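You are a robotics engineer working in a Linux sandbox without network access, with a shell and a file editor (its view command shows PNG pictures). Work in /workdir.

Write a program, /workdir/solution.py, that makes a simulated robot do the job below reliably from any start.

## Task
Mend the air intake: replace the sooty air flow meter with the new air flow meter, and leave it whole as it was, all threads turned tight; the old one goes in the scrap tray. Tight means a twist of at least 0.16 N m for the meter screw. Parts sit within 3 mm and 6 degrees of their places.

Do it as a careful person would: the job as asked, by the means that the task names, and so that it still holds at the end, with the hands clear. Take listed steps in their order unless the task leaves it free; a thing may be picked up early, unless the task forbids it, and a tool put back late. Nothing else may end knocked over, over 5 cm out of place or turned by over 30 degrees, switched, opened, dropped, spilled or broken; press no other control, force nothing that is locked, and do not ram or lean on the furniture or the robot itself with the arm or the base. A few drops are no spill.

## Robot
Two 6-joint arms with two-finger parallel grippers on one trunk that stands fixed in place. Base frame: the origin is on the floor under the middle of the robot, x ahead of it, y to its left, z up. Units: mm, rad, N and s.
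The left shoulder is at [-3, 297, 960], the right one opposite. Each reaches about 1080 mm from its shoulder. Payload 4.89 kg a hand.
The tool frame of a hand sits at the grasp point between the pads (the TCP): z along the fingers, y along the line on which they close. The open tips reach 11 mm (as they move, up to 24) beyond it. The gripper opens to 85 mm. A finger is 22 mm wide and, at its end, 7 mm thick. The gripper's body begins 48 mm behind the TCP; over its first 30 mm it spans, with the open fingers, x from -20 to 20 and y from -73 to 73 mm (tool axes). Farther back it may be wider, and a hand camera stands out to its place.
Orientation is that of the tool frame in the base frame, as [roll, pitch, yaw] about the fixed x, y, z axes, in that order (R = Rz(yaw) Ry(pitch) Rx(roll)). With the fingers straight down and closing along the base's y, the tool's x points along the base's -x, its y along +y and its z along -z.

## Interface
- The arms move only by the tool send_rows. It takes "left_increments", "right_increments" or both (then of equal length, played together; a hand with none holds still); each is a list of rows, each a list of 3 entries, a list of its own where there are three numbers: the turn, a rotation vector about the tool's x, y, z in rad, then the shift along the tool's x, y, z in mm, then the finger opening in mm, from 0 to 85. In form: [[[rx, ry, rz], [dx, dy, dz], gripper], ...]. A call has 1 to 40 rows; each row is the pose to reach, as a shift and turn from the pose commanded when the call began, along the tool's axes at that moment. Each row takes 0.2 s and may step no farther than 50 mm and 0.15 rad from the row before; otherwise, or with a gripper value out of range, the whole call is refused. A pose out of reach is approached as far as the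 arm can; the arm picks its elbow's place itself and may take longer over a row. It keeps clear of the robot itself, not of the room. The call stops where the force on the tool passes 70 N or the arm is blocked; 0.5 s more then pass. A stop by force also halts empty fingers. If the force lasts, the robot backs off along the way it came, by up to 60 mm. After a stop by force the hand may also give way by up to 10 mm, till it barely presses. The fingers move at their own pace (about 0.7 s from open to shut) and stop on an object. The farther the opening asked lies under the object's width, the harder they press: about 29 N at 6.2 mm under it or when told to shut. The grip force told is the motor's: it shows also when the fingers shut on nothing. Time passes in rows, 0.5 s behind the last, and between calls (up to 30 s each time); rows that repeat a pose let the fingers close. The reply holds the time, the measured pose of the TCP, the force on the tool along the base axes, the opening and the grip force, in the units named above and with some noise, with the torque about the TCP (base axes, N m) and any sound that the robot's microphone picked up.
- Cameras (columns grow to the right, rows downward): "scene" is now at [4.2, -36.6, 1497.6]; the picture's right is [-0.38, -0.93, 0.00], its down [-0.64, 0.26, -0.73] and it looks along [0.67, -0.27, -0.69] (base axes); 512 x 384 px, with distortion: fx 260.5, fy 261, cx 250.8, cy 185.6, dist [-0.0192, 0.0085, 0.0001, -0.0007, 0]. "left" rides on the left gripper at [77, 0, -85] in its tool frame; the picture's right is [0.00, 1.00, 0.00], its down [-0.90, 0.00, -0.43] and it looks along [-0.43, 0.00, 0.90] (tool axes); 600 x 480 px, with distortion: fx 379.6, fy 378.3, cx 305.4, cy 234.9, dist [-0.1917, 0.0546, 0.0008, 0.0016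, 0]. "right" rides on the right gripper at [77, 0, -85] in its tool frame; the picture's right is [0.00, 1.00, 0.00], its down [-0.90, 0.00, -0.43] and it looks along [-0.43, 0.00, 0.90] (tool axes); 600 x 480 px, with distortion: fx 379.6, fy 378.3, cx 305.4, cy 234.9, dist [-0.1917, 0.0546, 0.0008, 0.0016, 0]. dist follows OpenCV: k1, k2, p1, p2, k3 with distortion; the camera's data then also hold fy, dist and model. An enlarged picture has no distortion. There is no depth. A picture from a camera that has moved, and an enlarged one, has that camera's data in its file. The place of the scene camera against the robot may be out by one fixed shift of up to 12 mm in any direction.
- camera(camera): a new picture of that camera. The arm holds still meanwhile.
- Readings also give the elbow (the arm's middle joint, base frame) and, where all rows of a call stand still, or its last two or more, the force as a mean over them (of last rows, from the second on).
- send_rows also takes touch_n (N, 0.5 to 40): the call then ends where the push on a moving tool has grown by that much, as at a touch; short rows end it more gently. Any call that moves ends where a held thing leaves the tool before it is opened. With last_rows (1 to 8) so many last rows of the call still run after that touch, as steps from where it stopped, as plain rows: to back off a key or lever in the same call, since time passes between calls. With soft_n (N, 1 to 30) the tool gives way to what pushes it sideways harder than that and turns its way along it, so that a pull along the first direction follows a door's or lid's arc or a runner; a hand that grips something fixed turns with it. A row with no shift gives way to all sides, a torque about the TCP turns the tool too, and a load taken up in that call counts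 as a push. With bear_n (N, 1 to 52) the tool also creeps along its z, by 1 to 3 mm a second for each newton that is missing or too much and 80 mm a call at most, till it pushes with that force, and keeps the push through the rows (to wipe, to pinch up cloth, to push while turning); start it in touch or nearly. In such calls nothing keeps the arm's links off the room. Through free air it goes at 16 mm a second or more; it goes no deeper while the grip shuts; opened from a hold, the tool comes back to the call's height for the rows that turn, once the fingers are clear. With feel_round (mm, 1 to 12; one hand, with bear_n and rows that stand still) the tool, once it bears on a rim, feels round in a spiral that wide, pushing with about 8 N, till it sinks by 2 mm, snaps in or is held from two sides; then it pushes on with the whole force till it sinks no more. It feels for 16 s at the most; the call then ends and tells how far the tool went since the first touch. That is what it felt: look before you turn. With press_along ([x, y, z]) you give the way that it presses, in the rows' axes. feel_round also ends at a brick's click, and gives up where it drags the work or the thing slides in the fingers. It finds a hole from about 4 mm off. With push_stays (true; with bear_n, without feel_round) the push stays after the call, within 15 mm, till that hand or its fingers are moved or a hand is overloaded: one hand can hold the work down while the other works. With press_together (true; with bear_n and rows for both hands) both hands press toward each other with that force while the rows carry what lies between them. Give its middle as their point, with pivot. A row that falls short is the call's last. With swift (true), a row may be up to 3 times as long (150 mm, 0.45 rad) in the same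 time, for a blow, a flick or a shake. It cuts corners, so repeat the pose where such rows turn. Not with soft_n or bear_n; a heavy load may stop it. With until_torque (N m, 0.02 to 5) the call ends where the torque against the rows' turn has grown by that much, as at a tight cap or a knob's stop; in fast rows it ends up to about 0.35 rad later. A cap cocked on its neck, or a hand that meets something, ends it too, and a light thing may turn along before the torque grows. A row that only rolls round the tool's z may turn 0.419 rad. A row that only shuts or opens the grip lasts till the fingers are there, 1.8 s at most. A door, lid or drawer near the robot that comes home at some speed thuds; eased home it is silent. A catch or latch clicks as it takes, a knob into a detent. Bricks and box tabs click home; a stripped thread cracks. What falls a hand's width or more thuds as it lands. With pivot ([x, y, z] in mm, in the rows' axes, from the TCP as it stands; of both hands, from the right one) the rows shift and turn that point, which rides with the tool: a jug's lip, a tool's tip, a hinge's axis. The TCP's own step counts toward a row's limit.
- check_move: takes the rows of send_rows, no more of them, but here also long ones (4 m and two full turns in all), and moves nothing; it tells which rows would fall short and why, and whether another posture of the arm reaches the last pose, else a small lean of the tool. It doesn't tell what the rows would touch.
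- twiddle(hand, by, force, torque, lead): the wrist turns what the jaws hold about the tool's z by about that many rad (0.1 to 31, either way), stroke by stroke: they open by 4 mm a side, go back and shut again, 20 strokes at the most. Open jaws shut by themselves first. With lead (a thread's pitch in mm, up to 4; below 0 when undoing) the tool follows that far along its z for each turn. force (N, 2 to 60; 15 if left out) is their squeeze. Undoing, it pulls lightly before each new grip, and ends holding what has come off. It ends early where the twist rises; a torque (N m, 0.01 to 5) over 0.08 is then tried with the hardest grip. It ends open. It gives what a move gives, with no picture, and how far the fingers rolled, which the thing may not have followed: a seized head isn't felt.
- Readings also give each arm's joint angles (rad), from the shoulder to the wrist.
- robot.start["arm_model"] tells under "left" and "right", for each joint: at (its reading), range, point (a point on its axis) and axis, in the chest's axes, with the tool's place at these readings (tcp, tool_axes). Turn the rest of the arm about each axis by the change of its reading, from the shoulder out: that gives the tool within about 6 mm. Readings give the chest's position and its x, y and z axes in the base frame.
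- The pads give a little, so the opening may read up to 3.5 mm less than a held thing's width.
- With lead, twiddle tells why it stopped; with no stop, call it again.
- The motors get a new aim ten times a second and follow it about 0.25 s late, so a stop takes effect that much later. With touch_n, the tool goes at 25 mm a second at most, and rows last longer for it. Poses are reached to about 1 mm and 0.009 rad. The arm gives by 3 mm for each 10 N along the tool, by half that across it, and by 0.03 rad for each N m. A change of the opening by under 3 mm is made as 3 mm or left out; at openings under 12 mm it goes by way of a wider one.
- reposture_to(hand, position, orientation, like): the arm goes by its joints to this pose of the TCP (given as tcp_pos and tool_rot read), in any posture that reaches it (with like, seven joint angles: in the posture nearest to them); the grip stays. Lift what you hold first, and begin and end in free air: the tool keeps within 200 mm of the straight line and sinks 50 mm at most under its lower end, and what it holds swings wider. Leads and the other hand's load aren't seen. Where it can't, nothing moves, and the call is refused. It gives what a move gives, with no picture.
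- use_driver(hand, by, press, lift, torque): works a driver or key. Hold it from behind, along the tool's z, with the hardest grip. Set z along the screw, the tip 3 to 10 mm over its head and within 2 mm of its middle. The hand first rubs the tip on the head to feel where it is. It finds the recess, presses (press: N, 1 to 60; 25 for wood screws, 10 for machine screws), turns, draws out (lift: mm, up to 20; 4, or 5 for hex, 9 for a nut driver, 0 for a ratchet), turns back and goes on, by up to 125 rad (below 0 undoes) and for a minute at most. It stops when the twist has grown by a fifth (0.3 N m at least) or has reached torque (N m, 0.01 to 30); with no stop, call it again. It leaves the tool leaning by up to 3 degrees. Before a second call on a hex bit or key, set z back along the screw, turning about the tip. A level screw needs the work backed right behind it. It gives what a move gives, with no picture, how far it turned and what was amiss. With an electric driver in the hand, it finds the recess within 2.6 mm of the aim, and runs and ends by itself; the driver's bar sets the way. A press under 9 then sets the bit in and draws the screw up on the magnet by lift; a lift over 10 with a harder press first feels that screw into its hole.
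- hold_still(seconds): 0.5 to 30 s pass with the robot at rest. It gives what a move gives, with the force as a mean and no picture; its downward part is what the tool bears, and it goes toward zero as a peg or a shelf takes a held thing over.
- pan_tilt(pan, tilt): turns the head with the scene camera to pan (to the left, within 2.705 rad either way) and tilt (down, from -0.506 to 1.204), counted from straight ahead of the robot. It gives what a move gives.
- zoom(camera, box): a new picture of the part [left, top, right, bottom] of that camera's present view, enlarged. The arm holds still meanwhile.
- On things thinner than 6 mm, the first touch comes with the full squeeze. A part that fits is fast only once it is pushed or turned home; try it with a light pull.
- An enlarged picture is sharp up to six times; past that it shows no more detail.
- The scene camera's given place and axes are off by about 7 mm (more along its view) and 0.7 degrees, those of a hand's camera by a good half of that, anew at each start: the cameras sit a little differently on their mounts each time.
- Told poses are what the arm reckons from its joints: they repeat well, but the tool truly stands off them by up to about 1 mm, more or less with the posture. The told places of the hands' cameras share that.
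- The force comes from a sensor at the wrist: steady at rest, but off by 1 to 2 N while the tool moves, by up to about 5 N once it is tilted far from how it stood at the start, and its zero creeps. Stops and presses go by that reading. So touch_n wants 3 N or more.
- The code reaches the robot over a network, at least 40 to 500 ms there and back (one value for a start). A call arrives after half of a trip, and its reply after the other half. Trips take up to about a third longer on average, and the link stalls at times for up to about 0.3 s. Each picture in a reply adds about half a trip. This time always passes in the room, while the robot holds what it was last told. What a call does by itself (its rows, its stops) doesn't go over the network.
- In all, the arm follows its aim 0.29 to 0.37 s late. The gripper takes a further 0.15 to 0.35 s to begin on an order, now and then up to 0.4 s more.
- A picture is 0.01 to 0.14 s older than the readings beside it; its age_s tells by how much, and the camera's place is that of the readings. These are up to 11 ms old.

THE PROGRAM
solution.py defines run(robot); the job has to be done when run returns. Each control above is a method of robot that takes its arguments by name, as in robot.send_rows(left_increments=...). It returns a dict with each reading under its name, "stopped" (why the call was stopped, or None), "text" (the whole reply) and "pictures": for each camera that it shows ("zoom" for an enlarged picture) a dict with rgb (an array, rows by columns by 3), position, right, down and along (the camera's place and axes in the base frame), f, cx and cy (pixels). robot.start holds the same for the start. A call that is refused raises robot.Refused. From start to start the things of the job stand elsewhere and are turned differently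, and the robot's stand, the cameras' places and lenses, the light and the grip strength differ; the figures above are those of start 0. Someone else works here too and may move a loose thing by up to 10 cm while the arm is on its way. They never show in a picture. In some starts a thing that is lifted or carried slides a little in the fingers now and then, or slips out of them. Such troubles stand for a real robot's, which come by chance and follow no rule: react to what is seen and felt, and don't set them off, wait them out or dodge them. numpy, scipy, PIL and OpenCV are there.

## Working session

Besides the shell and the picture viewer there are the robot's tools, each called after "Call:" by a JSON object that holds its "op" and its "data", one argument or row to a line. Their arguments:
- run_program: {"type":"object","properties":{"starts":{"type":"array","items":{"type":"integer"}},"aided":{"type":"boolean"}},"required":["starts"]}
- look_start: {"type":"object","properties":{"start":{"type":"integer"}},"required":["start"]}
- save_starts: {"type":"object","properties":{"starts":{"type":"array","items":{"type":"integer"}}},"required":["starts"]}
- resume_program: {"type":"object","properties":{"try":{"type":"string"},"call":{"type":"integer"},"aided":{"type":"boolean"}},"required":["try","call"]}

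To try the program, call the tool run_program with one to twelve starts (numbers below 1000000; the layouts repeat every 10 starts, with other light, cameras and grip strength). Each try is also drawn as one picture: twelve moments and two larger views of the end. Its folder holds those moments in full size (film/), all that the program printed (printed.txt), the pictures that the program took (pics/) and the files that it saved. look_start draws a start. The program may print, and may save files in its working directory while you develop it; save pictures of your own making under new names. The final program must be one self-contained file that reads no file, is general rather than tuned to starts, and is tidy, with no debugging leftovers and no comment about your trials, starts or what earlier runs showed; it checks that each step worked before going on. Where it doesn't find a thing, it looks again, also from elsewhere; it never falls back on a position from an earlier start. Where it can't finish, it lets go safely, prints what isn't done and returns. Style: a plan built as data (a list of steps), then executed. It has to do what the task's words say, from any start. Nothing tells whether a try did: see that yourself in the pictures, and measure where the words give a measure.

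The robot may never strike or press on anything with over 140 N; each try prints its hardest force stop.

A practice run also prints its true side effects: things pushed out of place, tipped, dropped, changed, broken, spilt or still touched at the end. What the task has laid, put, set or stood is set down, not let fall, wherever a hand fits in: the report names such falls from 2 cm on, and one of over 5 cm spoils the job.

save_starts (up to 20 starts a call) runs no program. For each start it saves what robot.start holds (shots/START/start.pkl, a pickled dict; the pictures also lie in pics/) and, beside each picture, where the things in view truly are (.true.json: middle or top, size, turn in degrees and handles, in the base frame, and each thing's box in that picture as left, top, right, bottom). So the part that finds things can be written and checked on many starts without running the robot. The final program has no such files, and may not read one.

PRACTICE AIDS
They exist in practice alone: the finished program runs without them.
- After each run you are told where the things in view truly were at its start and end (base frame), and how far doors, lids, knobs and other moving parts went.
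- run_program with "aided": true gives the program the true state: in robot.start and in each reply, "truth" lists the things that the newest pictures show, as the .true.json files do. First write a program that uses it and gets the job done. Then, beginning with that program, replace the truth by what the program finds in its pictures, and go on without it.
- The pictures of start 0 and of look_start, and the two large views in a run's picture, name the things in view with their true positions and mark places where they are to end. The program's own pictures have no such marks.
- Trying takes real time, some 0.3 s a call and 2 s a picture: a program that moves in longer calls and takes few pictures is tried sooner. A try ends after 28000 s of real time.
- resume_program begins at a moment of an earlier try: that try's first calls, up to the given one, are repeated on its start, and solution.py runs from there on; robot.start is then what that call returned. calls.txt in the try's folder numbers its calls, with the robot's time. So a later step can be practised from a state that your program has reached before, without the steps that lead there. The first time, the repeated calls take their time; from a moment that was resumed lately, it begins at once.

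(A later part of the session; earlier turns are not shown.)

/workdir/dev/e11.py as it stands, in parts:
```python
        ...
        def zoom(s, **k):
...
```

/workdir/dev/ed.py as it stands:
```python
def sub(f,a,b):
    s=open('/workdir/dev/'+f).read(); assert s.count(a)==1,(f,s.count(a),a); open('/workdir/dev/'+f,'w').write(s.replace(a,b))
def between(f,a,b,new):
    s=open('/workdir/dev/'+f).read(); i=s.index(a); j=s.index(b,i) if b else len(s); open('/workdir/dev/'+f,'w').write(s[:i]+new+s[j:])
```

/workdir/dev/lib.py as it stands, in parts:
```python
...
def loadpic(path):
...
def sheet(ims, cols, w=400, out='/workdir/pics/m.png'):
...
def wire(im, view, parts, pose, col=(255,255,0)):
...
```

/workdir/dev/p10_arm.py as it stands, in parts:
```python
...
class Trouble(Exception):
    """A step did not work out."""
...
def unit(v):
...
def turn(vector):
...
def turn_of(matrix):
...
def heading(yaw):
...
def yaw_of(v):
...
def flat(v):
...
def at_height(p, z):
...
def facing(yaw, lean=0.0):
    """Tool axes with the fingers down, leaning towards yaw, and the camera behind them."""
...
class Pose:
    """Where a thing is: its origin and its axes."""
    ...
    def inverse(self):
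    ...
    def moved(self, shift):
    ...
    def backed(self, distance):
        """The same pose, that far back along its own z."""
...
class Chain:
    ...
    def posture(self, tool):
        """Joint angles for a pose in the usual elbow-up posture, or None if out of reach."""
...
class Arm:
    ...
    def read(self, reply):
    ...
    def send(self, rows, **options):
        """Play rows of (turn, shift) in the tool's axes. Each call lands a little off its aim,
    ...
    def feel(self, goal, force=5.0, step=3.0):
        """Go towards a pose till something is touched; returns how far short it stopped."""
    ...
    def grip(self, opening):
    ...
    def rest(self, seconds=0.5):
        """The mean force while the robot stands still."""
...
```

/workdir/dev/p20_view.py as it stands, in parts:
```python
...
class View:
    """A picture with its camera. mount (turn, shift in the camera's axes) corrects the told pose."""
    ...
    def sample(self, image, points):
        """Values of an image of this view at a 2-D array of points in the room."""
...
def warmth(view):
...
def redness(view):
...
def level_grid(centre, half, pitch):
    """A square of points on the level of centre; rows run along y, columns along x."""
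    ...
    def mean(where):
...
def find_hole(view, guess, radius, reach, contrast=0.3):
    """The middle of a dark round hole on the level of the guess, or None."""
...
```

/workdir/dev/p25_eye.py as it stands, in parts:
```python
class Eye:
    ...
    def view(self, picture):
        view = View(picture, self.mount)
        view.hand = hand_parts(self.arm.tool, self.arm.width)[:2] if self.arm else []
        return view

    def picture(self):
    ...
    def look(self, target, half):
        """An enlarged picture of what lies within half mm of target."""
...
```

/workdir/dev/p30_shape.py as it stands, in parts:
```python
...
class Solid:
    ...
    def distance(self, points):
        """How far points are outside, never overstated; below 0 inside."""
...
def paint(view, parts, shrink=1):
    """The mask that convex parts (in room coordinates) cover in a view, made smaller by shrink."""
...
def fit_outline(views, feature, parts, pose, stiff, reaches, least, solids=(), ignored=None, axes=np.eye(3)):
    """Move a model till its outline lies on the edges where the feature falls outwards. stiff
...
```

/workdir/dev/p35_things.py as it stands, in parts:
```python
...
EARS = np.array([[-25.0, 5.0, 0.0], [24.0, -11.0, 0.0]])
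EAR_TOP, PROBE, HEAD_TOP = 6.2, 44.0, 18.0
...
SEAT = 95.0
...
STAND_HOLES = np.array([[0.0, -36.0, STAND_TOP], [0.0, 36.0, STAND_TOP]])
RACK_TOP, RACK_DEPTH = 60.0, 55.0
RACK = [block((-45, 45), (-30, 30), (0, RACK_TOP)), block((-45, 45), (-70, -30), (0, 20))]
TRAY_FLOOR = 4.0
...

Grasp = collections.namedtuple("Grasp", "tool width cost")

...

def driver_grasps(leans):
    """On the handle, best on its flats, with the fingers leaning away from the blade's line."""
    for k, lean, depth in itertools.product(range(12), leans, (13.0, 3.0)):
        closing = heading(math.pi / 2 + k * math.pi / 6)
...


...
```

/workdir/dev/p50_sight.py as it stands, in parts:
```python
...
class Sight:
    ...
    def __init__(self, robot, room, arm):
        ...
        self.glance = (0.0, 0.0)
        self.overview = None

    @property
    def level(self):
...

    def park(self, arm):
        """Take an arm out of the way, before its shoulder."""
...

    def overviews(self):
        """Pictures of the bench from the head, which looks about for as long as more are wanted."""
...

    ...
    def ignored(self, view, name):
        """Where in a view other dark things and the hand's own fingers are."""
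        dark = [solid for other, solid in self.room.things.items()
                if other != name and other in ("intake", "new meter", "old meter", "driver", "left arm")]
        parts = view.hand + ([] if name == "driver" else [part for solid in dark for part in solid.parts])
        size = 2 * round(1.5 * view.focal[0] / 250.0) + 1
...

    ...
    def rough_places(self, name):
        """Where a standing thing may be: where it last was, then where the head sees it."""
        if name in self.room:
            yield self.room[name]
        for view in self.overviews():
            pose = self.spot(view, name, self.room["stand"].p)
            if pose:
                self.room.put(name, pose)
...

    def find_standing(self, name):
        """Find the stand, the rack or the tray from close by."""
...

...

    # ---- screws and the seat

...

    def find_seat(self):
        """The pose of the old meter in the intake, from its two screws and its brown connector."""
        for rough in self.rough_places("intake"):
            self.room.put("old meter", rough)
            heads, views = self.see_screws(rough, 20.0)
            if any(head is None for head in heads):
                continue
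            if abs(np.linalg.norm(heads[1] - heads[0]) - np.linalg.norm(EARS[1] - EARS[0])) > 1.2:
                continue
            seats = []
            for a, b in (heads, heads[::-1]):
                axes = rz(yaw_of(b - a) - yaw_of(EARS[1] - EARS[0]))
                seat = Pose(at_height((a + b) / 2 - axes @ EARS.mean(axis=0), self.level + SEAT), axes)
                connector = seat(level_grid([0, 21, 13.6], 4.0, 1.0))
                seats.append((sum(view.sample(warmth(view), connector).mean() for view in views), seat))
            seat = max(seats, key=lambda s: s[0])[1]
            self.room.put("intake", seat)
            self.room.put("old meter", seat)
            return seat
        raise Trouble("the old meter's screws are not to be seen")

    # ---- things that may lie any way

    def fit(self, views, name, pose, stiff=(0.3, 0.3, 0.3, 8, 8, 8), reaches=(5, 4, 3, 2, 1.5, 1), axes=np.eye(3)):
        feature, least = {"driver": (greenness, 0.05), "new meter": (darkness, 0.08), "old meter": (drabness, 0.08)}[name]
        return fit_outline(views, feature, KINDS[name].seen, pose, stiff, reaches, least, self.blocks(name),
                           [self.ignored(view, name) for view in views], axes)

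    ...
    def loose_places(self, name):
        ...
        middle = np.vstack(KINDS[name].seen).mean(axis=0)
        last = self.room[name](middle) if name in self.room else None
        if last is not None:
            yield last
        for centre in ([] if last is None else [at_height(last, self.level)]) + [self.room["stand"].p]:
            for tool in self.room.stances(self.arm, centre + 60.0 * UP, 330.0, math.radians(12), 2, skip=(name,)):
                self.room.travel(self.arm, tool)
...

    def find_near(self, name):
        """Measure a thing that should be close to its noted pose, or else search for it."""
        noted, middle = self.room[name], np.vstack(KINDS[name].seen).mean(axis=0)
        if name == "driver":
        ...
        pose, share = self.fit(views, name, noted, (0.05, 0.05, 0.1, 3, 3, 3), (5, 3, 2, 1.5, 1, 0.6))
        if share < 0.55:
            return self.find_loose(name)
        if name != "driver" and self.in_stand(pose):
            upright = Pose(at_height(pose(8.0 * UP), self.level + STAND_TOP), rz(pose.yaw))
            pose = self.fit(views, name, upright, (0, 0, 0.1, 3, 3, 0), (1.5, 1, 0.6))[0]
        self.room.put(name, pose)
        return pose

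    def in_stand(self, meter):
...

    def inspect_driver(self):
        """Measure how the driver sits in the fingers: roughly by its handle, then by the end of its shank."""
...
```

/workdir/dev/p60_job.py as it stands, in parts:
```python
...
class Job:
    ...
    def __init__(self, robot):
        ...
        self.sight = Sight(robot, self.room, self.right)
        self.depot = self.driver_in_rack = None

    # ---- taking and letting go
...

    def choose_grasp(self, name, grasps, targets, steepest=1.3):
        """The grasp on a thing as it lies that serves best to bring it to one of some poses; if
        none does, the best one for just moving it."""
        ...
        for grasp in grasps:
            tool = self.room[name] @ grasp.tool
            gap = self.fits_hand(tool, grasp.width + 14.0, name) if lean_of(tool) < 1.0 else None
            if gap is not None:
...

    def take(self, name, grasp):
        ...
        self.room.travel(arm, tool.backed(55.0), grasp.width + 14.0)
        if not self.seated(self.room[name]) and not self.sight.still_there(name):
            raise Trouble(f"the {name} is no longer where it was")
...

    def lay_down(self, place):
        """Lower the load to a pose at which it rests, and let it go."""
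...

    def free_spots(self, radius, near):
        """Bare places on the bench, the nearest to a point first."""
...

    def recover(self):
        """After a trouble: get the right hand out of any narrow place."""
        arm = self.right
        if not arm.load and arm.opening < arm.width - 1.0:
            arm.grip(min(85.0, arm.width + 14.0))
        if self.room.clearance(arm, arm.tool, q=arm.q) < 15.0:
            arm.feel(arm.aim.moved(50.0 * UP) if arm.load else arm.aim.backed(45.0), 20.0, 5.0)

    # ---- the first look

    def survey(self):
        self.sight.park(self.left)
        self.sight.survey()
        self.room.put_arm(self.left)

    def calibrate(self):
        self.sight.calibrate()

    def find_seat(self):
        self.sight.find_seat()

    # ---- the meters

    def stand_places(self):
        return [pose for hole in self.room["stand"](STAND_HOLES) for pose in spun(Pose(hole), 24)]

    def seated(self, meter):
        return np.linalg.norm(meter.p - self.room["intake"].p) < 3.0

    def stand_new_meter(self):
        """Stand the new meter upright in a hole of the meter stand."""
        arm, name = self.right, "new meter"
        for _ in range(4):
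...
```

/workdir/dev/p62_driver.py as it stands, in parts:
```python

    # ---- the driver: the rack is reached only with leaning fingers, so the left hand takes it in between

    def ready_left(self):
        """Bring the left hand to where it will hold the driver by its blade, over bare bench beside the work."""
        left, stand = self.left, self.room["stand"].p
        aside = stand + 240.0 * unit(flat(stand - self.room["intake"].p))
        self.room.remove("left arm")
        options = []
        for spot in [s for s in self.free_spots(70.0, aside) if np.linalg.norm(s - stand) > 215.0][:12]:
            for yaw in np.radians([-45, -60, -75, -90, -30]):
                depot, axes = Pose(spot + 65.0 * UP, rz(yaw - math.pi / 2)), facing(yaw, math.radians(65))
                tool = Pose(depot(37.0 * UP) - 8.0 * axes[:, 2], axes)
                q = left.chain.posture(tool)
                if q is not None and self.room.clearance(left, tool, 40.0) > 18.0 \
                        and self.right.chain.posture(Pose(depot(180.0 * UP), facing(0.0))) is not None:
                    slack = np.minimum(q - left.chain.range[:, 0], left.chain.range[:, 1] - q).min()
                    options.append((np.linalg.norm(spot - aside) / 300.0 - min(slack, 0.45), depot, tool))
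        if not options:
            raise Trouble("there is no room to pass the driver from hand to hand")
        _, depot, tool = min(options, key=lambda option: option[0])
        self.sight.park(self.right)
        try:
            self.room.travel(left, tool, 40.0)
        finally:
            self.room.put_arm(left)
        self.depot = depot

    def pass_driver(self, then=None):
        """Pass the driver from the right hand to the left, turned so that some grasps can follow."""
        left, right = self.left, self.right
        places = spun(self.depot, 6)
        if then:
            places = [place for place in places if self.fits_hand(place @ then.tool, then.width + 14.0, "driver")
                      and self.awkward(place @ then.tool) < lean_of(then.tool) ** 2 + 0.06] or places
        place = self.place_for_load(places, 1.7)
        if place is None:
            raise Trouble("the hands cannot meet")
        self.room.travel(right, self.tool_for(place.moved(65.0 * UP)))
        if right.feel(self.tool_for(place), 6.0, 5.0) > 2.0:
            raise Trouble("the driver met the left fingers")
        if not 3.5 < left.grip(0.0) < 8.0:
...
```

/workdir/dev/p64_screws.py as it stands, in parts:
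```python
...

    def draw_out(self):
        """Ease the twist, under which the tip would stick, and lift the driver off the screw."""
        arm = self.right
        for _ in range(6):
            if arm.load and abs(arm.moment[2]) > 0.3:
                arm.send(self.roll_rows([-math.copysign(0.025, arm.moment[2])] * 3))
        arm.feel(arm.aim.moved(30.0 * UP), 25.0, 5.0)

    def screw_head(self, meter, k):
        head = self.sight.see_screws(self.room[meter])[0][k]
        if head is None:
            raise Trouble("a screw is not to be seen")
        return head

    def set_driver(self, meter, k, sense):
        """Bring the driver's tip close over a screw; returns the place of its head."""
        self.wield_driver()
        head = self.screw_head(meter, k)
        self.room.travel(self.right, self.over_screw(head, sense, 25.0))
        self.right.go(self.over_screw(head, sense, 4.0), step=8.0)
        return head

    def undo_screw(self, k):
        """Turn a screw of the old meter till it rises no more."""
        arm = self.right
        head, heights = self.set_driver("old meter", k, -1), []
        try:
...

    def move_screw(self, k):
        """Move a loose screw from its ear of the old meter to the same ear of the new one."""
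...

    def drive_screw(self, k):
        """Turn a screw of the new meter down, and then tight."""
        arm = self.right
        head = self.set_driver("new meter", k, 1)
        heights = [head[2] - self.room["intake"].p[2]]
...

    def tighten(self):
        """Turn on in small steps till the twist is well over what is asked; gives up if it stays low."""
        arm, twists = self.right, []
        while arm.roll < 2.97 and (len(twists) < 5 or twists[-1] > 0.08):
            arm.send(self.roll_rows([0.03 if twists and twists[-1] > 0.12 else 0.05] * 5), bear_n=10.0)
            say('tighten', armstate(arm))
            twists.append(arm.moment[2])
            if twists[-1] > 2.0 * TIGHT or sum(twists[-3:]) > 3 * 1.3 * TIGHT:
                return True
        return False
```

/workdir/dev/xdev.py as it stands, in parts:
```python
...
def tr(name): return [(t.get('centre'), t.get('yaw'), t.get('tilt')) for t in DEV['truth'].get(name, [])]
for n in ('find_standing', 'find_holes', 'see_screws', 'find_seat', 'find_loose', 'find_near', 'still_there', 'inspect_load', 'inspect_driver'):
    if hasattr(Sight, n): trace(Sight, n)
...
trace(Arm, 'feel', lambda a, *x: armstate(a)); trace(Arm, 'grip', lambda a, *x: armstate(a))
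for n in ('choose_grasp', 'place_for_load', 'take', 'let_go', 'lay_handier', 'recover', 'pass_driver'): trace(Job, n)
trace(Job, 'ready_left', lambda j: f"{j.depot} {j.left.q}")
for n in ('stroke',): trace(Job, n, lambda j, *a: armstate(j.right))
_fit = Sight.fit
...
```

View /workdir/pics/m.png

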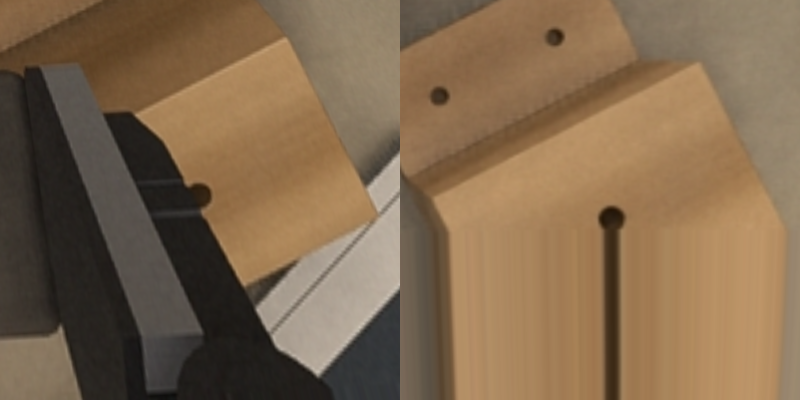

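```bash
cd /workdir/dev; mkdir -p old; cp p*.py old/; python3 - <<'E'
from ed import *
# ---- things
sub('p35_things.py','RACK_TOP, RACK_DEPTH = 60.0, 55.0','RACK_TOP, RACK_DEPTH, RACK_HOLE = 60.0, 55.0, 3.4')
sub('p35_things.py','(13.0, 3.0)','(13.0, 8.0, 3.0)')
# ---- eye
sub('p25_eye.py','''        view.hand = hand_parts(self.arm.tool, self.arm.width)[:2] if self.arm else []
''','''        arm = self.arm
        view.hand = hand_parts(arm.tool, arm.width)[:2] if arm else []
        view.load = [(arm.tool @ arm.load.in_hand)(part) for part in arm.load.parts] if arm and arm.load else []
''')
# ---- sight
sub('p50_sight.py','''        self.overview = None
''','''        self.overview = None
        self.lost = {}
''')
sub('p50_sight.py','''"""Where in a view other dark things and the hand's own fingers are."""''','''"""Where in a view other dark things, the hand's own fingers and their load are."""''')
sub('p50_sight.py','parts = view.hand + ([] if','parts = view.hand + view.load + ([] if')
between('p50_sight.py','    def find_standing(self','    # ---- screws and the seat','''    def fit_standing(self, view, name, pose):
        kind = KINDS[name]
        return fit_outline([view], kind.feature, kind.seen, pose, [0, 0, 0.1, 5, 5, 0], [4, 2, 1.5], 0.03,
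                           ignored=[self.ignored(view, name)])

    def find_standing(self, name):
        """Find the stand, the rack or the tray from close by."""
        top = np.vstack(KINDS[name].parts)[:, 2].max()
        for rough in self.rough_places(name):
            for tool in self.room.stances(self.arm, rough([0, 0, top]), 270.0, math.radians(20), 2, skip=(name,)):
                self.room.travel(self.arm, tool)
                view = self.eye.look(rough([0, 0, top / 2]), 135.0)
                pose = self.spot(view, name, rough.p, 200.0)
                if not pose:
                    view = self.eye.picture()
                    pose = self.spot(view, name, rough.p, 200.0)
                pose, share = self.fit_standing(view, name, pose) if pose else (None, 0.0)
                if share > 0.3:
                    if name == "rack":
                        hole = find_hole(self.eye.look(pose(top * UP), 25.0), pose(top * UP), RACK_HOLE, 8.0)
                        pose = pose if hole is None else Pose(hole - top * UP, pose.R)
                    self.room.put(name, pose)
                    return pose
        raise Trouble(f"the {name} is not to be seen")

    def still_stands(self, name):
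        """Whether a picture from where the hand is shows a standing thing at its noted pose."""
        seen, share = self.fit_standing(self.eye.picture(), name, self.room[name])
        return share > 0.45 and np.linalg.norm(seen.p - self.room[name].p) < 3.0

    def tray_holds_meter(self):
        """Whether something of a meter's size hides the tray's floor, and nothing lies over its rim."""
        tray = self.find_standing("tray")
        view = self.eye.look(tray(12.0 * UP), 100.0)
        inside = level_grid(12.0 * UP, 60.0, 1.0)[15:-15]
        rim = np.vstack([np.linspace(a, b, 60) for a, b in itertools.pairwise(
            np.array([[1, 1, 1], [-1, 1, 1], [-1, -1, 1], [1, -1, 1], [1, 1, 1]]) * [66.0, 51.0, 24.0])])[None]
        inside, rim = (view.sample(redness(view), tray(points)) for points in (inside, rim))
        dull = 0.5 * np.median(inside)
        return np.sum(inside < dull) > 700 and ndimage.uniform_filter1d((rim[0] < dull) * 1.0, 8).max() < 0.9

''')
between('p50_sight.py','    def find_seat(self','    # ---- things that may lie','''    def find_seat(self):
        """Find the old meter in the intake by its two screws and its brown connector; returns the screws' heads."""
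        for rough in self.rough_places("intake"):
            self.room.put("old meter", rough)
            heads, views = self.see_screws(rough, 20.0)
            if any(head is None for head in heads):
                continue
            if abs(np.linalg.norm(heads[1] - heads[0]) - np.linalg.norm(EARS[1] - EARS[0])) > 1.2:
                continue
            seats = []
            for a, b in (heads, heads[::-1]):
                axes = rz(yaw_of(b - a) - yaw_of(EARS[1] - EARS[0]))
                seat = Pose(at_height((a + b) / 2 - axes @ EARS.mean(axis=0), self.level + SEAT), axes)
                connector = seat(level_grid([0, 21, 13.6], 4.0, 1.0))
                seats.append((sum(view.sample(warmth(view), connector).mean() for view in views), seat, [a, b]))
            _, seat, heads = max(seats, key=lambda s: s[0])
            self.room.put("intake", seat)
            self.room.put("old meter", seat)
            return heads
        raise Trouble("the old meter's screws are not to be seen")

''')
sub('p50_sight.py','''        feature, least = {"driver": (greenness, 0.05), "new meter": (darkness, 0.08), "old meter": (drabness, 0.08)}[name]
''','''        feature, least = EDGES[name]
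''')
sub('p35_things.py','''Grasp = collections''','''EDGES = {"driver": (greenness, 0.05), "new meter": (darkness, 0.08), "old meter": (drabness, 0.08)}

Grasp = collections''')
sub('p35_things.py','}\n\nEDGES','}\nEDGES')
sub('p50_sight.py','''        last = self.room[name](middle) if name in self.room else None
        if last is not None:
            yield last
        for centre in ([] if last is None else [at_height(last, self.level)]) + [self.room["stand"].p]:
''','''        if name in self.room:
            yield self.room[name](middle)
        last = self.room[name] if name in self.room else self.lost.get(name)
        for centre in ([at_height(last(middle), self.level)] if last else []) + [self.room["stand"].p]:
''')
sub('p50_sight.py','''        noted, middle = self.room[name], np.vstack''','''        if name not in self.room:
            return self.find_loose(name)
        noted, middle = self.room[name], np.vstack''')
sub('p50_sight.py','''        if share < 0.55:
            return self.find_loose(name)
        if name != "driver" and self.in_stand(pose):''','''        if share < 0.55:
            if name == "new meter" and self.in_stand(noted):
                self.find_standing("stand")
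            pose = self.find_loose(name)
            if not self.in_stand(pose):
                return pose
            views = self.look_round(pose(8.0 * UP), 46.0, 180.0, 16, 2, upright=True, skip=(name,))
        if name != "driver" and self.in_stand(pose):''')
sub('p50_sight.py','''    def inspect_driver(self):''','''    def inspect_meter(self):
        """Measure how a meter sits in the fingers; returns whether it has slid between the pads."""
        tool, load = self.arm.tool, self.arm.load
        noted = tool @ load.in_hand
        view = self.eye.look(noted(-10.0 * UP), 58.0)
        fingers = [cv2.dilate(paint(view, view.hand), np.ones((11, 11), np.uint8))]
        feature, least = EDGES[load.name]

        def fit(pose, stiff, reaches):
            return fit_outline([view], feature, METER, pose, stiff, reaches, least, ignored=fingers, axes=tool.R)

        slides = [tool @ Pose([0, 0, z], turn([0, angle, 0])) @ load.in_hand for z in (0, 6) for angle in (0, -0.2, 0.2)]
        seen, share = max((fit(pose, [0, 0.15, 0, 5, 0.5, 5], (6, 4, 3, 2, 1, 0.6)) for pose in slides), key=lambda f: f[1])
        slid = share > max(0.45, fit(noted, [0, 0.004, 0, 0.2, 0.2, 0.2], (1, 0.6))[1] + 0.12)
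        if slid:
            load.in_hand = tool.inverse() @ seen
        return slid

    def inspect_driver(self):''')
# ---- job
sub('p60_job.py','''        self.depot = self.driver_in_rack = None
''','''        self.depot = self.left_post = self.driver_yaw = None
        self.heads = [None, None]
''')
sub('p60_job.py','''    def choose_grasp(self, name, grasps, targets, steepest=1.3):
        """The grasp on a thing as it lies that serves''','''    def choose_grasp(self, name, pose, grasps, targets, steepest=1.3):
        """The grasp on a thing at a pose that serves''')
sub('p60_job.py','''            tool = self.room[name] @ grasp.tool
            gap = self.fits_hand''','''            tool = pose @ grasp.tool
            gap = self.fits_hand''')
sub('p60_job.py','''        if not self.seated(self.room[name]) and not self.sight.still_there(name):''','''        if not self.seated(name) and not self.sight.still_there(name):''')
between('p60_job.py','    def lay_down(self','    def free_spots','''    def bring_over(self, name, places, height):
        """Bring the load that high over the best of some places on a standing thing, which may
        have been moved. Returns the place, or None if the hand reaches none as it holds the load."""
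        for fresh in (False, True):
            place = self.place_for_load(places())
            if place is None:
                return None
            self.room.travel(self.right, self.tool_for(place.moved(height * UP)))
            if fresh or self.sight.still_stands(name):
                return place
            self.sight.find_standing(name)

    def line_up(self, pose):
        """Bring the held meter to a pose, however it may have slid in the fingers."""
        self.room.travel(self.right, self.tool_for(pose))
        if self.sight.inspect_meter():
            self.right.go(self.tool_for(pose), step=8.0)

    def lower(self, place, early=12.0):
        """Lower the load till it rests, about at a pose, and let it go."""
        arm = self.right
        if arm.feel(self.tool_for(place.moved(-8.0 * UP)), 5.0, 2.5) > 8.0 + early:
            raise Trouble(f"the {arm.load.name} met something on its way down")
        if not arm.stopped and arm.force[2] < 2.0:
            raise Trouble(f"there is nothing under the {arm.load.name}")
        self.let_go()

''')
between('p60_job.py','    def recover(self','    # ---- the first look','''    def recover(self):
        """After a trouble: let things settle, and get the right hand out of any narrow place."""
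        arm = self.right
        arm.rest(1.5)
        if not arm.load and 0.0 == arm.opening < arm.width - 1.0:
            arm.grip(min(85.0, arm.width + 14.0))
        if self.room.clearance(arm, arm.tool, q=arm.q) < 15.0:
            arm.feel(arm.aim.moved(50.0 * UP) if arm.load else arm.aim.backed(45.0), 25.0, 5.0)

    def set_down(self):
        """Set whatever the right hand holds, but for the driver, down on bare bench."""
        arm = self.right
        if arm.load and arm.load.name != "driver":
            for spot in self.free_spots(70.0, arm.tool.p)[:1]:
                self.room.travel(arm, Pose(spot + 130.0 * UP, facing(yaw_of(spot - arm.base))))
            self.release(arm)

    def release(self, arm):
        """Lower a hand till it touches, and open it."""
        arm.feel(Pose(at_height(arm.aim.p, self.sight.level), arm.aim.R), 5.0, 5.0)
        arm.load = None
        arm.grip(50.0)
        arm.feel(arm.aim.moved(100.0 * UP), 20.0, 5.0)

    def clear_hands(self):
        for arm in (self.right, self.left):
            if arm.load:
                self.release(arm)
        self.sight.park(self.right)
        self.park_left()

''')
sub('p60_job.py','''        self.sight.find_seat()
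''','''        self.heads = self.sight.find_seat()
''')
between('p60_job.py','    def seated(self',None,'''    def seated(self, name):
        return name in self.room and np.linalg.norm(self.room[name].p - self.room["intake"].p) < 3.0

    def stand_new_meter(self):
        """Stand the new meter upright in a hole of the meter stand."""
        arm, name = self.right, "new meter"
        for _ in range(4):
            if not arm.load:
                pose = self.sight.find_near(name)
                if self.sight.in_stand(pose):
                    return
                self.take(name, self.choose_grasp(name, pose, meter_grasps(), self.stand_places()))
                self.lift(65.0)
            place = self.bring_over("stand", self.stand_places, PROBE + 16.0)
            if place:
                self.line_up(place.moved((PROBE + 16.0) * UP))
                self.lower(place, 4.0)
            else:
                self.lay_handier()
        raise Trouble("the new meter does not stand in the stand")

    def lay_handier(self):
        """Lay the held meter down in the open, with its head towards the robot."""
        arm, stand = self.right, self.room["stand"].p
        for spot in self.free_spots(85.0, stand + 200.0 * unit(flat(arm.base - stand)))[:12]:
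            towards = unit(flat(arm.base - spot))
            place = self.place_for_load([pose for pose in lying_meters(spot) if pose.R[:, 2] @ towards > 0.3])
            if place:
                self.line_up(place.moved(35.0 * UP))
                return self.lower(place)
        raise Trouble("there is no room to lay the meter down")

    def tray_places(self):
        return lying_meters(self.room["tray"](TRAY_FLOOR * UP))

    def scrap_old_meter(self):
        """Pull the old meter out and lay it in the scrap tray."""
        arm, name = self.right, "old meter"
        for _ in range(4):
            if not arm.load:
                if self.sight.tray_holds_meter() and not self.seated(name):
                    return
                pose = self.room[name] if self.seated(name) else self.sight.find_near(name)
                self.take(name, self.choose_grasp(name, pose, meter_grasps(), self.tray_places()))
                self.lift(65.0, 30.0)
            place = self.bring_over("tray", self.tray_places, 40.0)
            if place:
                self.line_up(place.moved(40.0 * UP))
                self.lower(place)
            else:
                self.lay_handier()
        raise Trouble("the old meter does not lie in the tray")

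    def fit_new_meter(self):
        """Take the new meter, with the screws in its ears, from the stand and push it home in the intake."""
        arm, name, seat = self.right, "new meter", self.room["intake"]
        if not self.seated(name):
            if not arm.load:
                self.stand_new_meter()
                upright = [grasp for grasp in meter_grasps() if grasp.width > 35.0 and lean_of(grasp.tool) < 0.1]
                self.take(name, self.choose_grasp(name, self.room[name], upright, [seat]))
                self.lift(65.0)
            self.line_up(seat.moved((PROBE + 14.0) * UP))
            if arm.feel(self.tool_for(seat.moved((PROBE - 8.0) * UP)), 6.0, 2.0) > 2.0:
                raise Trouble("the new meter does not go into the intake")
            arm.feel(self.tool_for(seat.moved(-9.0 * UP)), 24.0, 2.0)
            if (arm.tool @ arm.load.in_hand).p[2] > seat.p[2] + 2.0:
                raise Trouble("the new meter does not go home")
            self.let_go()
            self.room.put(name, seat)
        self.heads = self.sight.see_screws(seat)[0]
        if any(head is None for head in self.heads):
            raise Trouble("a screw is missing from the new meter")
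''')
# ---- driver
open('p62_driver.py','w').write('''
    # ---- the driver: the rack is reached only with leaning fingers, so the left hand takes it in between

    def choose_depot(self):
        """Choose where the left hand is to hold the driver by its blade: over bare bench beside the work."""
        left, stand = self.left, self.room["stand"].p
        aside = stand + 240.0 * unit(flat(stand - self.room["intake"].p))
        options = []
        for spot in [s for s in self.free_spots(70.0, aside) if np.linalg.norm(s - stand) > 215.0][:12]:
            for yaw in np.radians([-45, -60, -75, -90, -30]):
                depot, axes = Pose(spot + 65.0 * UP, rz(yaw - math.pi / 2)), facing(yaw, math.radians(65))
                tool = Pose(depot(37.0 * UP) - 8.0 * axes[:, 2], axes)
                q = left.chain.posture(tool)
                if q is not None and self.room.clearance(left, tool, 40.0, ("left arm",)) > 18.0 \\
                        and self.right.chain.posture(Pose(depot(180.0 * UP), facing(0.0))) is not None:
                    slack = np.minimum(q - left.chain.range[:, 0], left.chain.range[:, 1] - q).min()
                    options.append((np.linalg.norm(spot - aside) / 300.0 - min(slack, 0.45), depot, tool))
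        if not options:
            raise Trouble("there is no room to pass the driver from hand to hand")
        _, self.depot, self.left_post = min(options, key=lambda option: option[0])

    def move_left(self, goal, opening=40.0):
        self.room.remove("left arm")
        try:
            self.room.travel(self.left, goal, opening)
        finally:
            self.room.put_arm(self.left)

    def park_left(self):
        self.move_left(self.sight.parking(self.left))

    def ready_left(self):
        """Bring the open left hand to its post."""
        if np.linalg.norm(self.left.tool.p - self.left_post.p) > 3.0:
            if np.linalg.norm(flat(self.right.tool.p - self.depot.p)) < 330.0:
                self.sight.park(self.right)
            self.move_left(self.left_post)
        if self.left.width < 35.0:
            self.left.grip(40.0)
            self.room.put_arm(self.left)

    def pass_driver(self, then=None):
        """Pass the driver from the right hand to the left, turned so that a given grasp can follow."""
        left, right = self.left, self.right
        self.ready_left()
        places = spun(self.depot, 6)
        if then:
            places = [place for place in places if self.fits_hand(place @ then.tool, then.width + 14.0, "driver")
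                      and self.awkward(place @ then.tool) < lean_of(then.tool) ** 2 + 0.06] or places
        place = self.place_for_load(places, 1.7) or self.place_for_load(spun(self.depot, 6), 1.7)
        if place is None:
            raise Trouble("the hands cannot meet")
        self.room.travel(right, self.tool_for(place.moved(65.0 * UP)))
        if right.feel(self.tool_for(place), 6.0, 5.0) > 2.0:
            raise Trouble("the driver met the left fingers")
        if not 3.5 < left.grip(0.0) < 8.0:
            left.grip(40.0)
            raise Trouble("the left fingers did not close on the driver's blade")
        left.load = Load("driver", DRIVER, left.tool.inverse() @ place, left.width)
        self.room.put_arm(left)
        self.let_go()

    def take_from_left(self, grasp):
        self.take("driver", grasp)
        self.left.load = None
        self.left.grip(40.0)
        self.room.put_arm(self.left)
        self.lift(65.0)

    def fetch_driver(self, then=None):
        """Get the driver into the left hand, from wherever it is."""
        if self.left.load:
            self.left.rest()
            return
        if not self.right.load:
            pose = self.sight.find_loose("driver")
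            self.driver_yaw = pose.yaw if self.driver_yaw is None else self.driver_yaw
            if self.room.things["left arm"].distance(pose([[0, 0, 100.0]]) + [[0, 0, 0], [0, 0, 90], [0, 0, 180]]).min() < 110.0:
                self.sight.park(self.right)
                self.park_left()
            grasps = driver_grasps(RACK_LEANS if pose.tilt < 0.5 else np.radians([45, 60, 75, 90]))
            self.take("driver", self.choose_grasp("driver", pose, grasps, spun(self.depot, 6), 1.7))
            self.lift(65.0)
        self.pass_driver(then)

    def wield_driver(self):
        """Get the driver into the right hand, along its fingers."""
        arm = self.right
        if arm.load and arm.load.in_hand.tilt > math.pi - 0.2:
            self.inspect_driver()
            if np.linalg.norm(arm.load.in_hand.p[:2]) < 3.0 and arm.width < 29.0:
                return
        self.fetch_driver()
        pose = self.sight.find_near("driver")
        grasps = [grasp for grasp in driver_grasps([0.0]) if grasp.cost == 0.0]
        grasps = [grasp for grasp in grasps if abs((pose @ grasp.tool).R[:, 1] @ self.depot.R[:, 1]) > 0.85]
        self.take_from_left(self.choose_grasp("driver", pose, grasps, [pose]))
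        self.inspect_driver()

    def inspect_driver(self):
        """Look at the held driver against the bare bench."""
        arm = self.right
        for spot in self.free_spots(45.0, (self.depot.p + self.room["stand"].p) / 2)[:20]:
            for yaw in arm.tool.yaw + math.pi + np.radians([0, 45, -45, 90, -90, 180]):
                tool = Pose(spot + 150.0 * UP - 17.0 * heading(yaw), facing(yaw))
                if self.room.clearance(arm, tool) > 20.0:
                    self.room.travel(arm, tool)
                    return self.sight.inspect_driver()
        raise Trouble("there is no bare place over which to look at the driver")

    def rack_place(self):
        return Pose(self.room["rack"]((RACK_TOP - RACK_DEPTH) * UP), rz(self.driver_yaw))

    def return_driver(self):
        """Stand the driver in its rack, turned as it was."""
        if self.driver_yaw is None:
            return
        if "rack" not in self.room:
            self.sight.find_standing("rack")
        for _ in range(3):
            home = self.rack_place()
            if not self.right.load and not self.left.load:
                pose = self.sight.find_near("driver")
                if pose.tilt < 0.1 and np.linalg.norm(pose.p - home.p) < 6.0:
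                    return
            self.fetch_driver(self.choose_grasp("driver", home, driver_grasps(RACK_LEANS), [home]))
            self.sight.find_standing("rack")
            pose = self.sight.find_near("driver")
            self.take_from_left(self.choose_grasp("driver", pose, driver_grasps(RACK_LEANS), [self.rack_place()]))
            place = self.bring_over("rack", lambda: [self.rack_place()], RACK_DEPTH + 12.0) \\
                or self.bring_over("rack", lambda: spun(self.rack_place(), 12), RACK_DEPTH + 12.0)
            if place:
                self.lower(place, 8.0)
        raise Trouble("the driver does not stand in its rack")
''')
sub('p35_things.py','def driver_grasps(leans):','''RACK_LEANS = np.radians(np.arange(0, 51, 5))


def driver_grasps(leans):''')
between('p50_sight.py','    def park(self','    def overviews','''    def parking(self, arm):
        """A place for an arm out of the way, before its shoulder."""
        shift = [330.0, -130.0, 100.0] if arm.side == "left" else [400.0, -120.0, 120.0]
        return Pose(at_height(arm.base, arm.chain.points[1][2]) + shift, facing(yaw_of(shift)))

    def park(self, arm):
        self.room.travel(arm, self.parking(arm))

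''')
sub('p60_job.py','''        self.sight.park(self.left)
        self.sight.survey()
        self.room.put_arm(self.left)
''','''        self.park_left()
        self.sight.survey()
''')
# ---- screws
between('p64_screws.py','    def draw_out(self','    def undo_screw','''    def draw_out(self):
        """Ease the twist, under which the tip would stick, and lift the driver off the screw."""
        arm = self.right
        for _ in range(3):
            for _ in range(6):
                if arm.load and abs(arm.moment[2]) > 0.09:
                    arm.send(self.roll_rows([-math.copysign(0.03, arm.moment[2])] * 3))
            if arm.feel(arm.aim.moved(30.0 * UP), 22.0, 3.0) < 20.0:
                return
        raise Trouble("the driver sticks in the screw")

    def set_driver(self, k, sense):
        """Bring the driver's tip close over a screw in the intake; returns the place of its head."""
        self.wield_driver()
        head, self.heads[k] = self.heads[k], None
        head = self.sight.see_screws(self.room["intake"])[0][k] if head is None else head
        if head is None:
            raise Trouble("the screw is not to be seen")
        self.room.travel(self.right, self.over_screw(head, sense, 25.0))
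        self.right.go(self.over_screw(head, sense, 4.0), step=8.0)
        return head

''')
sub('p64_screws.py','self.set_driver("old meter", k, -1)','self.set_driver(k, -1)')
sub('p64_screws.py','self.set_driver("new meter", k, 1)','self.set_driver(k, 1)')
between('p64_screws.py','    def move_screw(self','    def drive_screw','''    def take_screw(self, head, k):
        """Lift a loose screw out of an ear of the old meter; returns whether it came."""
        arm, outward = self.right, math.copysign(1.0, EARS[k][0])
        grasp = grasp_at([3.5 * outward, 0, -7.3], -UP, [0, -outward, 0], SCREW_HEAD)
        tool = Pose(head, self.room["intake"].R) @ grasp.tool
        self.room.travel(arm, tool.backed(25.0), 20.0)
        if arm.feel(tool, 5.0, 2.0) > 1.5:
            raise Trouble("the fingers met something on the way to the screw")
        miss = (tool.inverse() @ arm.tool).p
        if abs(arm.grip(0.0) - SCREW_HEAD) > 2.0:
            raise Trouble("the fingers did not close on the screw's head")
        arm.load = Load("screw", SCREW, grasp.tool.inverse().moved(-miss * [1, 0, 1]), arm.width)
        if arm.feel(arm.aim.moved(25.0 * UP), 6.0, 2.5) < 18.0:
            return True
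        arm.load = None
        arm.grip(20.0)
        arm.go(arm.aim.backed(30.0), step=8.0)
        return False

    def insert_screw(self, meter, k):
        """Stand the held screw in an ear of a meter; it can only be off its place along the pads."""
        arm = self.right
        places = [Pose(meter(EARS[k] + SCREW_LENGTH * UP), rz(meter.yaw + swing)) for swing in (0.0, 0.15, -0.15, 0.3, -0.3)]
        tools = [tool for tool in map(self.tool_for, places) if arm.chain.posture(tool) is not None]
        if not tools:
            raise Trouble("the hand does not reach the ear")
        self.room.travel(arm, tools[0].moved(25.0 * UP))
        for along in (0.0, 1.2, -1.2, 2.4, -2.4):
            tool = tools[0] @ Pose([along, 0.0, 0.0])
            arm.go(tool.moved(10.0 * UP), step=8.0)
            if arm.feel(tool, 3.0, 1.0) < 3.5:
                arm.load = None
                arm.grip(20.0)
                return arm.go(arm.aim.backed(30.0), step=8.0)
            arm.go(arm.aim.moved(4.0 * UP), step=4.0)
        raise Trouble("the screw does not go into the ear")

    def move_screw(self, k):
        """Move a loose screw from its ear of the old meter to the same ear of the new one."""
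        arm = self.right
        for _ in range(3):
            if arm.load and arm.load.name == "screw":
                self.sight.find_near("new meter")
            else:
                self.fetch_driver()
                self.stand_new_meter()
                head = self.sight.see_screws(self.room["intake"])[0][k]
                if head is None:
                    break
                if not self.take_screw(head, k):
                    self.undo_screw(k)
                    continue
            self.insert_screw(self.room["new meter"], k)
            break
        if self.sight.see_screws(self.room["new meter"])[0][k] is None:
            raise Trouble("the screw does not stand in the new meter's ear")

''')
between('p64_screws.py','    def tighten(self',None,'''    def tighten(self):
        """Turn on in small steps till the twist is well over what is asked; gives up if it stays low."""
        arm, twists = self.right, []
        while arm.roll < 2.97 and (len(twists) < 5 or twists[-1] > 0.08):
            arm.send(self.roll_rows([0.025 if twists and twists[-1] > 0.12 else 0.05] * 4), bear_n=10.0)
            twists.append(arm.moment[2])
            if twists[-1] > 2.0 * TIGHT or sum(twists[-4:]) > 4 * 1.5 * TIGHT:
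                return True
        return False
''')
open('p90_plan.py','w').write('''

# ---------------------------------------------------------------- the plan

ATTEMPTS = 6
PLAN = [
    ("look over the bench", Job.survey),
    ("calibrate the hand's camera", Job.calibrate),
    ("find the old meter in the intake", Job.find_seat),
    ("stand the new meter in the meter stand", Job.stand_new_meter),
    ("choose where to pass the driver", Job.choose_depot),
    ("bring the left hand there", Job.ready_left),
    ("fetch the driver", Job.fetch_driver),
    ("undo the first screw", Job.undo_screw, 0),
    ("undo the second screw", Job.undo_screw, 1),
    ("move the first screw to the new meter", Job.move_screw, 0),
    ("move the second screw to the new meter", Job.move_screw, 1),
    ("lay the old meter in the scrap tray", Job.scrap_old_meter),
    ("push the new meter home", Job.fit_new_meter),
    ("drive the first screw tight", Job.drive_screw, 0),
    ("drive the second screw tight", Job.drive_screw, 1),
    ("stand the driver in its rack", Job.return_driver),
    ("take the hands clear", Job.clear_hands),
]
GIVE_UP = [("set down what is held", Job.set_down)] + PLAN[-2:]


def carry_out(job, title, step, *arguments):
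    """Do one step, again after a trouble; returns whether it worked."""
    for attempt in range(ATTEMPTS):
        try:
            if attempt:
                job.recover()
            step(job, *arguments)
            return True
        except Trouble as trouble:
            print(f"{title}: {trouble}")
            if isinstance(trouble, Slipped):
                job.room.remove(trouble.name)
                job.sight.lost[trouble.name] = trouble.pose
    return False


def run(robot):
    job = Job(robot)
    for number, step in enumerate(PLAN):
        if not carry_out(job, *step):
            tidied = [step for step in GIVE_UP if carry_out(job, *step)]
            print("Not done: " + "; ".join(step[0] for step in PLAN[number:] if step not in tidied) + ".")
            return
    print("Done.")
''')
sub('xdev.py',"'inspect_load', ","'inspect_meter', 'still_stands', 'tray_holds_meter', ")
sub('xdev.py',"trace(Job, 'ready_left', lambda j: f\"{j.depot} {j.left.q}\")","trace(Job, 'choose_depot', lambda j: f\"{j.depot}\")")
sub('xdev.py',"for n in ('stroke',):","for n in ('stroke', 'tighten'):")
sub('xdev.py',"'recover', 'pass_driver'","'recover', 'pass_driver', 'take_screw', 'insert_screw'")
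E
cat > t15.py <<'E'
from lib import *
import types
def test(f,name,tool,in_hand,width,off):
    pic=loadpic(f); 
    s=object.__new__(Sight); arm=types.SimpleNamespace(tool=tool,width=width,load=Load(name,METER,off@in_hand,width)); s.arm=arm
    st=pickle.load(open('/workdir/runs/024_start5/state12.pkl','rb'))
    def find(e,key):
        if isinstance(e,tuple) and e and e[0]=='OBJ':
            if e[1]=='Eye' and e[3]['name'][1]=='right': return e[3]['mount'][1]
            for v in e[3].values():
                r=find(v,key)
                if r is not None: return r
    v=View(pic,find(st[2],0)); v.hand=hand_parts(tool,width)[:2]
    s.eye=types.SimpleNamespace(look=lambda *a:v)
    t=time.time(); r=s.inspect_meter(); d=in_hand.inverse()@arm.load.in_hand
    print(r,'tip err',d([0,0,-44])-[0,0,-44],np.degrees(turn_of(d.R)),round(time.time()-t,1))
    im=v.rgb.copy(); wire(im,v,METER,tool@arm.load.in_hand); wire(im,v,v.hand,Pose([0,0,0]),(0,255,255)); return im
g=[g for g in meter_grasps() if g.width>35 and lean_of(g.tool)<.1][0]
fs=sorted(glob.glob('/workdir/runs/025_start5/pics/*zoom.png')); 
for f in fs[:7]: print(f, np.round(loadpic(f)['position']))
f=[f for f in fs if abs(loadpic(f)['position'][2]-1003)<3][0]
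pic=loadpic(f); tool=Pose([818.4,-263.9,918.4],(Pose([0,0,0],rz(math.radians(-44.9)))@g.tool).R)
ims=[test(f,'new meter',tool,g.tool.inverse(),39.9,off) for off in (Pose([0,0,0]),Pose([2,0,0]),Pose([0,0,-4]),Pose([0,0,0],turn([0,.1,0])),Pose([-3,0,3],turn([0,-.15,0])),Pose([0,0,-8],turn([0,.25,0])))]
sheet(ims,3,500)
E
python3 t15.py
```

```text
/workdir/runs/025_start5/pics/244_zoom.png [ 888. -589.  981.]
/workdir/runs/025_start5/pics/246_zoom.png [ 624. -178.  973.]
/workdir/runs/025_start5/pics/249_zoom.png [579. -91. 973.]
/workdir/runs/025_start5/pics/251_zoom.png [ 529. -158.  959.]
/workdir/runs/025_start5/pics/256_zoom.png [ 873. -318. 1003.]
/workdir/runs/025_start5/pics/279_zoom.png [ 872. -318.  949.]
/workdir/runs/025_start5/pics/284_zoom.png [ 818. -307. 1019.]
True tip err [-3.982 -0.602 -1.841] [-0.     5.156 -0.   ] 0.1
True tip err [-3.934 -0.603 -1.857] [ 0.     5.098 -0.   ] 0.1
True tip err [8.291 0.315 0.854] [ 0.    -6.606  0.   ] 0.1
True tip err [-3.815 -0.584 -1.767] [ 0.     5.022 -0.   ] 0.1
True tip err [-3.894 -0.601 -1.879] [ 0.     5.043 -0.   ] 0.1
True tip err [8.368 0.317 0.963] [-0.    -6.609  0.   ] 0.1
```

View /workdir/pics/m.png

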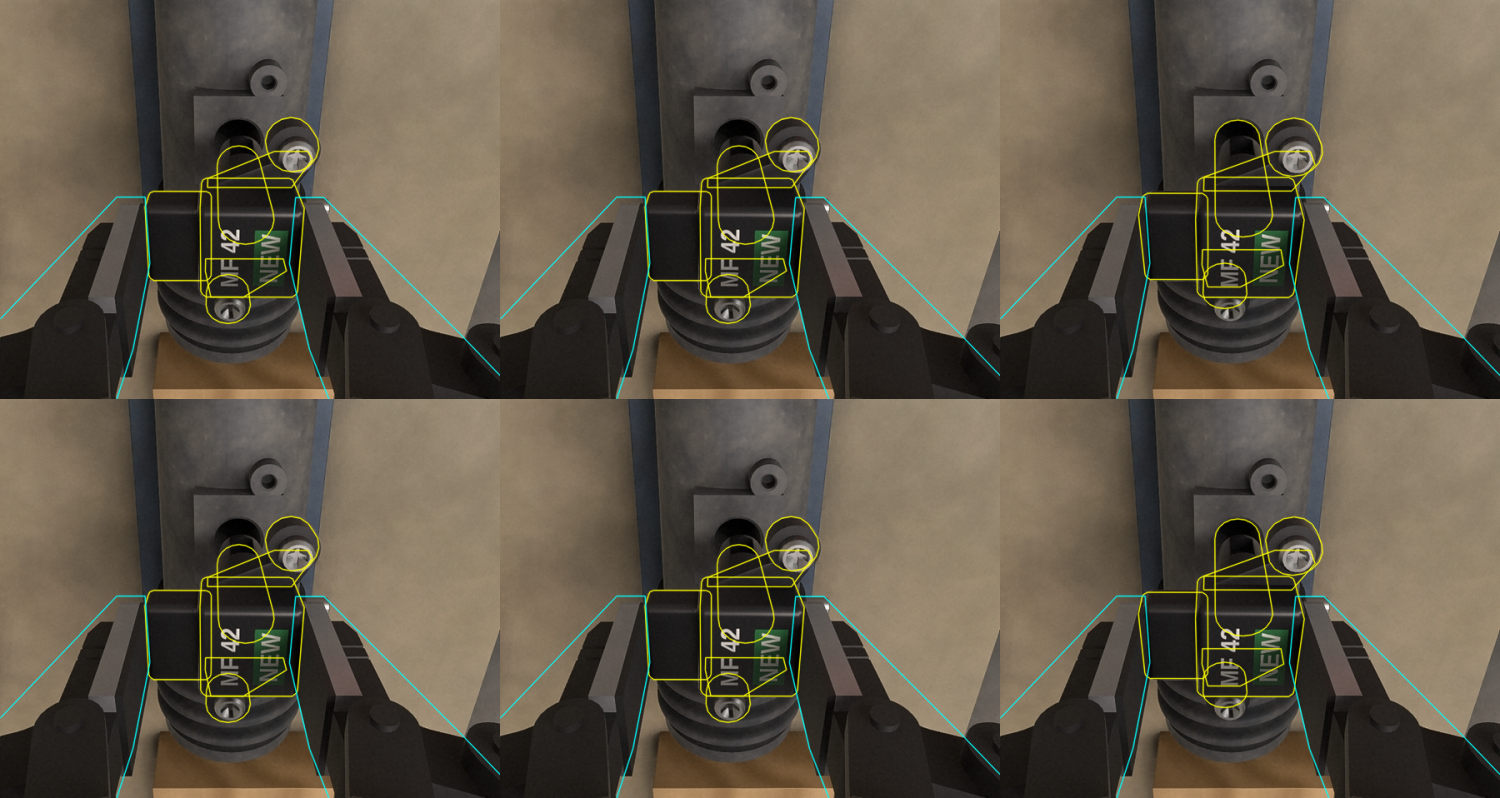

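```bash
cd /workdir/dev; python3 - <<'E'
from ed import *
between('p60_job.py','    def line_up(self','    def lower(self','''    def inspect_load(self):
        """Measure how the driver or a meter sits in the fingers, against the bare bench."""
        arm, load = self.right, self.right.load
        stand, is_driver = self.room["stand"].p, load.name == "driver"
        for spot in self.free_spots(45.0 if is_driver else 70.0, (self.depot.p + stand) / 2 if self.depot else stand)[:20]:
            for swing in np.radians([0, 45, -45, 90, -90, 135, -135, 180]):
                axes = rz(swing) @ arm.aim.R
                ray, height = axes @ (load.in_hand.p - CAMERA_AT), 45.0 if is_driver else 90.0
                tool = Pose(spot + ray * height / min(ray[2], -60.0) * [1, 1, 0] + height * UP - axes @ load.in_hand.p, axes)
                if ray[2] < -60.0 and self.room.clearance(arm, tool) > 20.0:
                    self.room.travel(arm, tool)
                    return self.sight.inspect_driver() if is_driver else self.sight.inspect_meter()
        raise Trouble(f"there is no bare place over which to look at the {load.name}")

''')
between('p62_driver.py','    def inspect_driver(self','    def rack_place','')
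s=open('p62_driver.py').read().replace('self.inspect_driver()','self.inspect_load()'); open('p62_driver.py','w').write(s)
sub('p60_job.py','''                self.line_up(place.moved((PROBE + 16.0) * UP))
''','')
sub('p60_job.py','''                self.line_up(place.moved(35.0 * UP))
''','''                self.room.travel(arm, self.tool_for(place.moved(35.0 * UP)))
''')
sub('p60_job.py','''                self.line_up(place.moved(40.0 * UP))
''','')
sub('p60_job.py','''            self.line_up(seat.moved((PROBE + 14.0) * UP))
''','''            self.room.travel(arm, self.tool_for(seat.moved((PROBE + 14.0) * UP)))
''')
sub('p60_job.py','''        for _ in range(4):
            if not arm.load:
                pose = self.sight.find_near(name)
''','''        for _ in range(4):
            if arm.load:
                self.inspect_load()
            else:
                pose = self.sight.find_near(name)
''')
sub('p60_job.py','''            if not arm.load:
                self.stand_new_meter()
''','''            if arm.load:
                self.inspect_load()
            else:
                self.stand_new_meter()
''')
sub('p60_job.py','''height / min(ray[2], -60.0) * [1, 1, 0] + height * UP - axes''','''height / min(ray[2], -60.0) - axes''')
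sub('p60_job.py','''                if ray[2] < -60.0 and self.room.clearance''','''                if self.room.clearance''')
sub('p60_job.py','''spot + ray * height / min(ray[2], -60.0) - axes''','''at_height(spot + ray * height / min(ray[2], -60.0), spot[2] + height) - axes''')
E
cat > x4.py <<'E'
_bring = Job.bring_over
def probe_inspect(job):
    load = job.right.load; keep = load.in_hand
    global fit_outline
    fo, res = fit_outline, []
    def spy(*a, **k):
        r = fo(*a, **k); res.append(r); return r
    fit_outline = spy
    try: job.inspect_load()
    finally: fit_outline = fo
    for p, s in res:
        d = (job.right.tool @ keep).inverse() @ p
        say('   INSPECT', round(s, 2), d([0, 0, -44]) - [0, 0, -44], np.degrees(turn_of(d.R)))
    say('   TRUE', tr('new air flow meter'), job.right.tool @ keep)
_lift = Job.lift
def lift_(job, *a):
    _lift(job, *a)
    if job.right.load.name == 'new meter': probe_inspect(job)
Job.lift = lift_
E
python3 build.py dev att=6 extra=x4.py; grep -n "truth" xdev.py | head
```

```text
2165 lines
7:DEV = dict(calls=0, clock=0.0, truth={}, depth=0)
19:        tr = r.get('truth') or []
20:        for n in {t['name'] for t in tr}: DEV['truth'][n] = [t for t in tr if t['name'] == n]
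45:def tr(name): return [(t.get('centre'), t.get('yaw'), t.get('tilt')) for t in DEV['truth'].get(name, [])]
```

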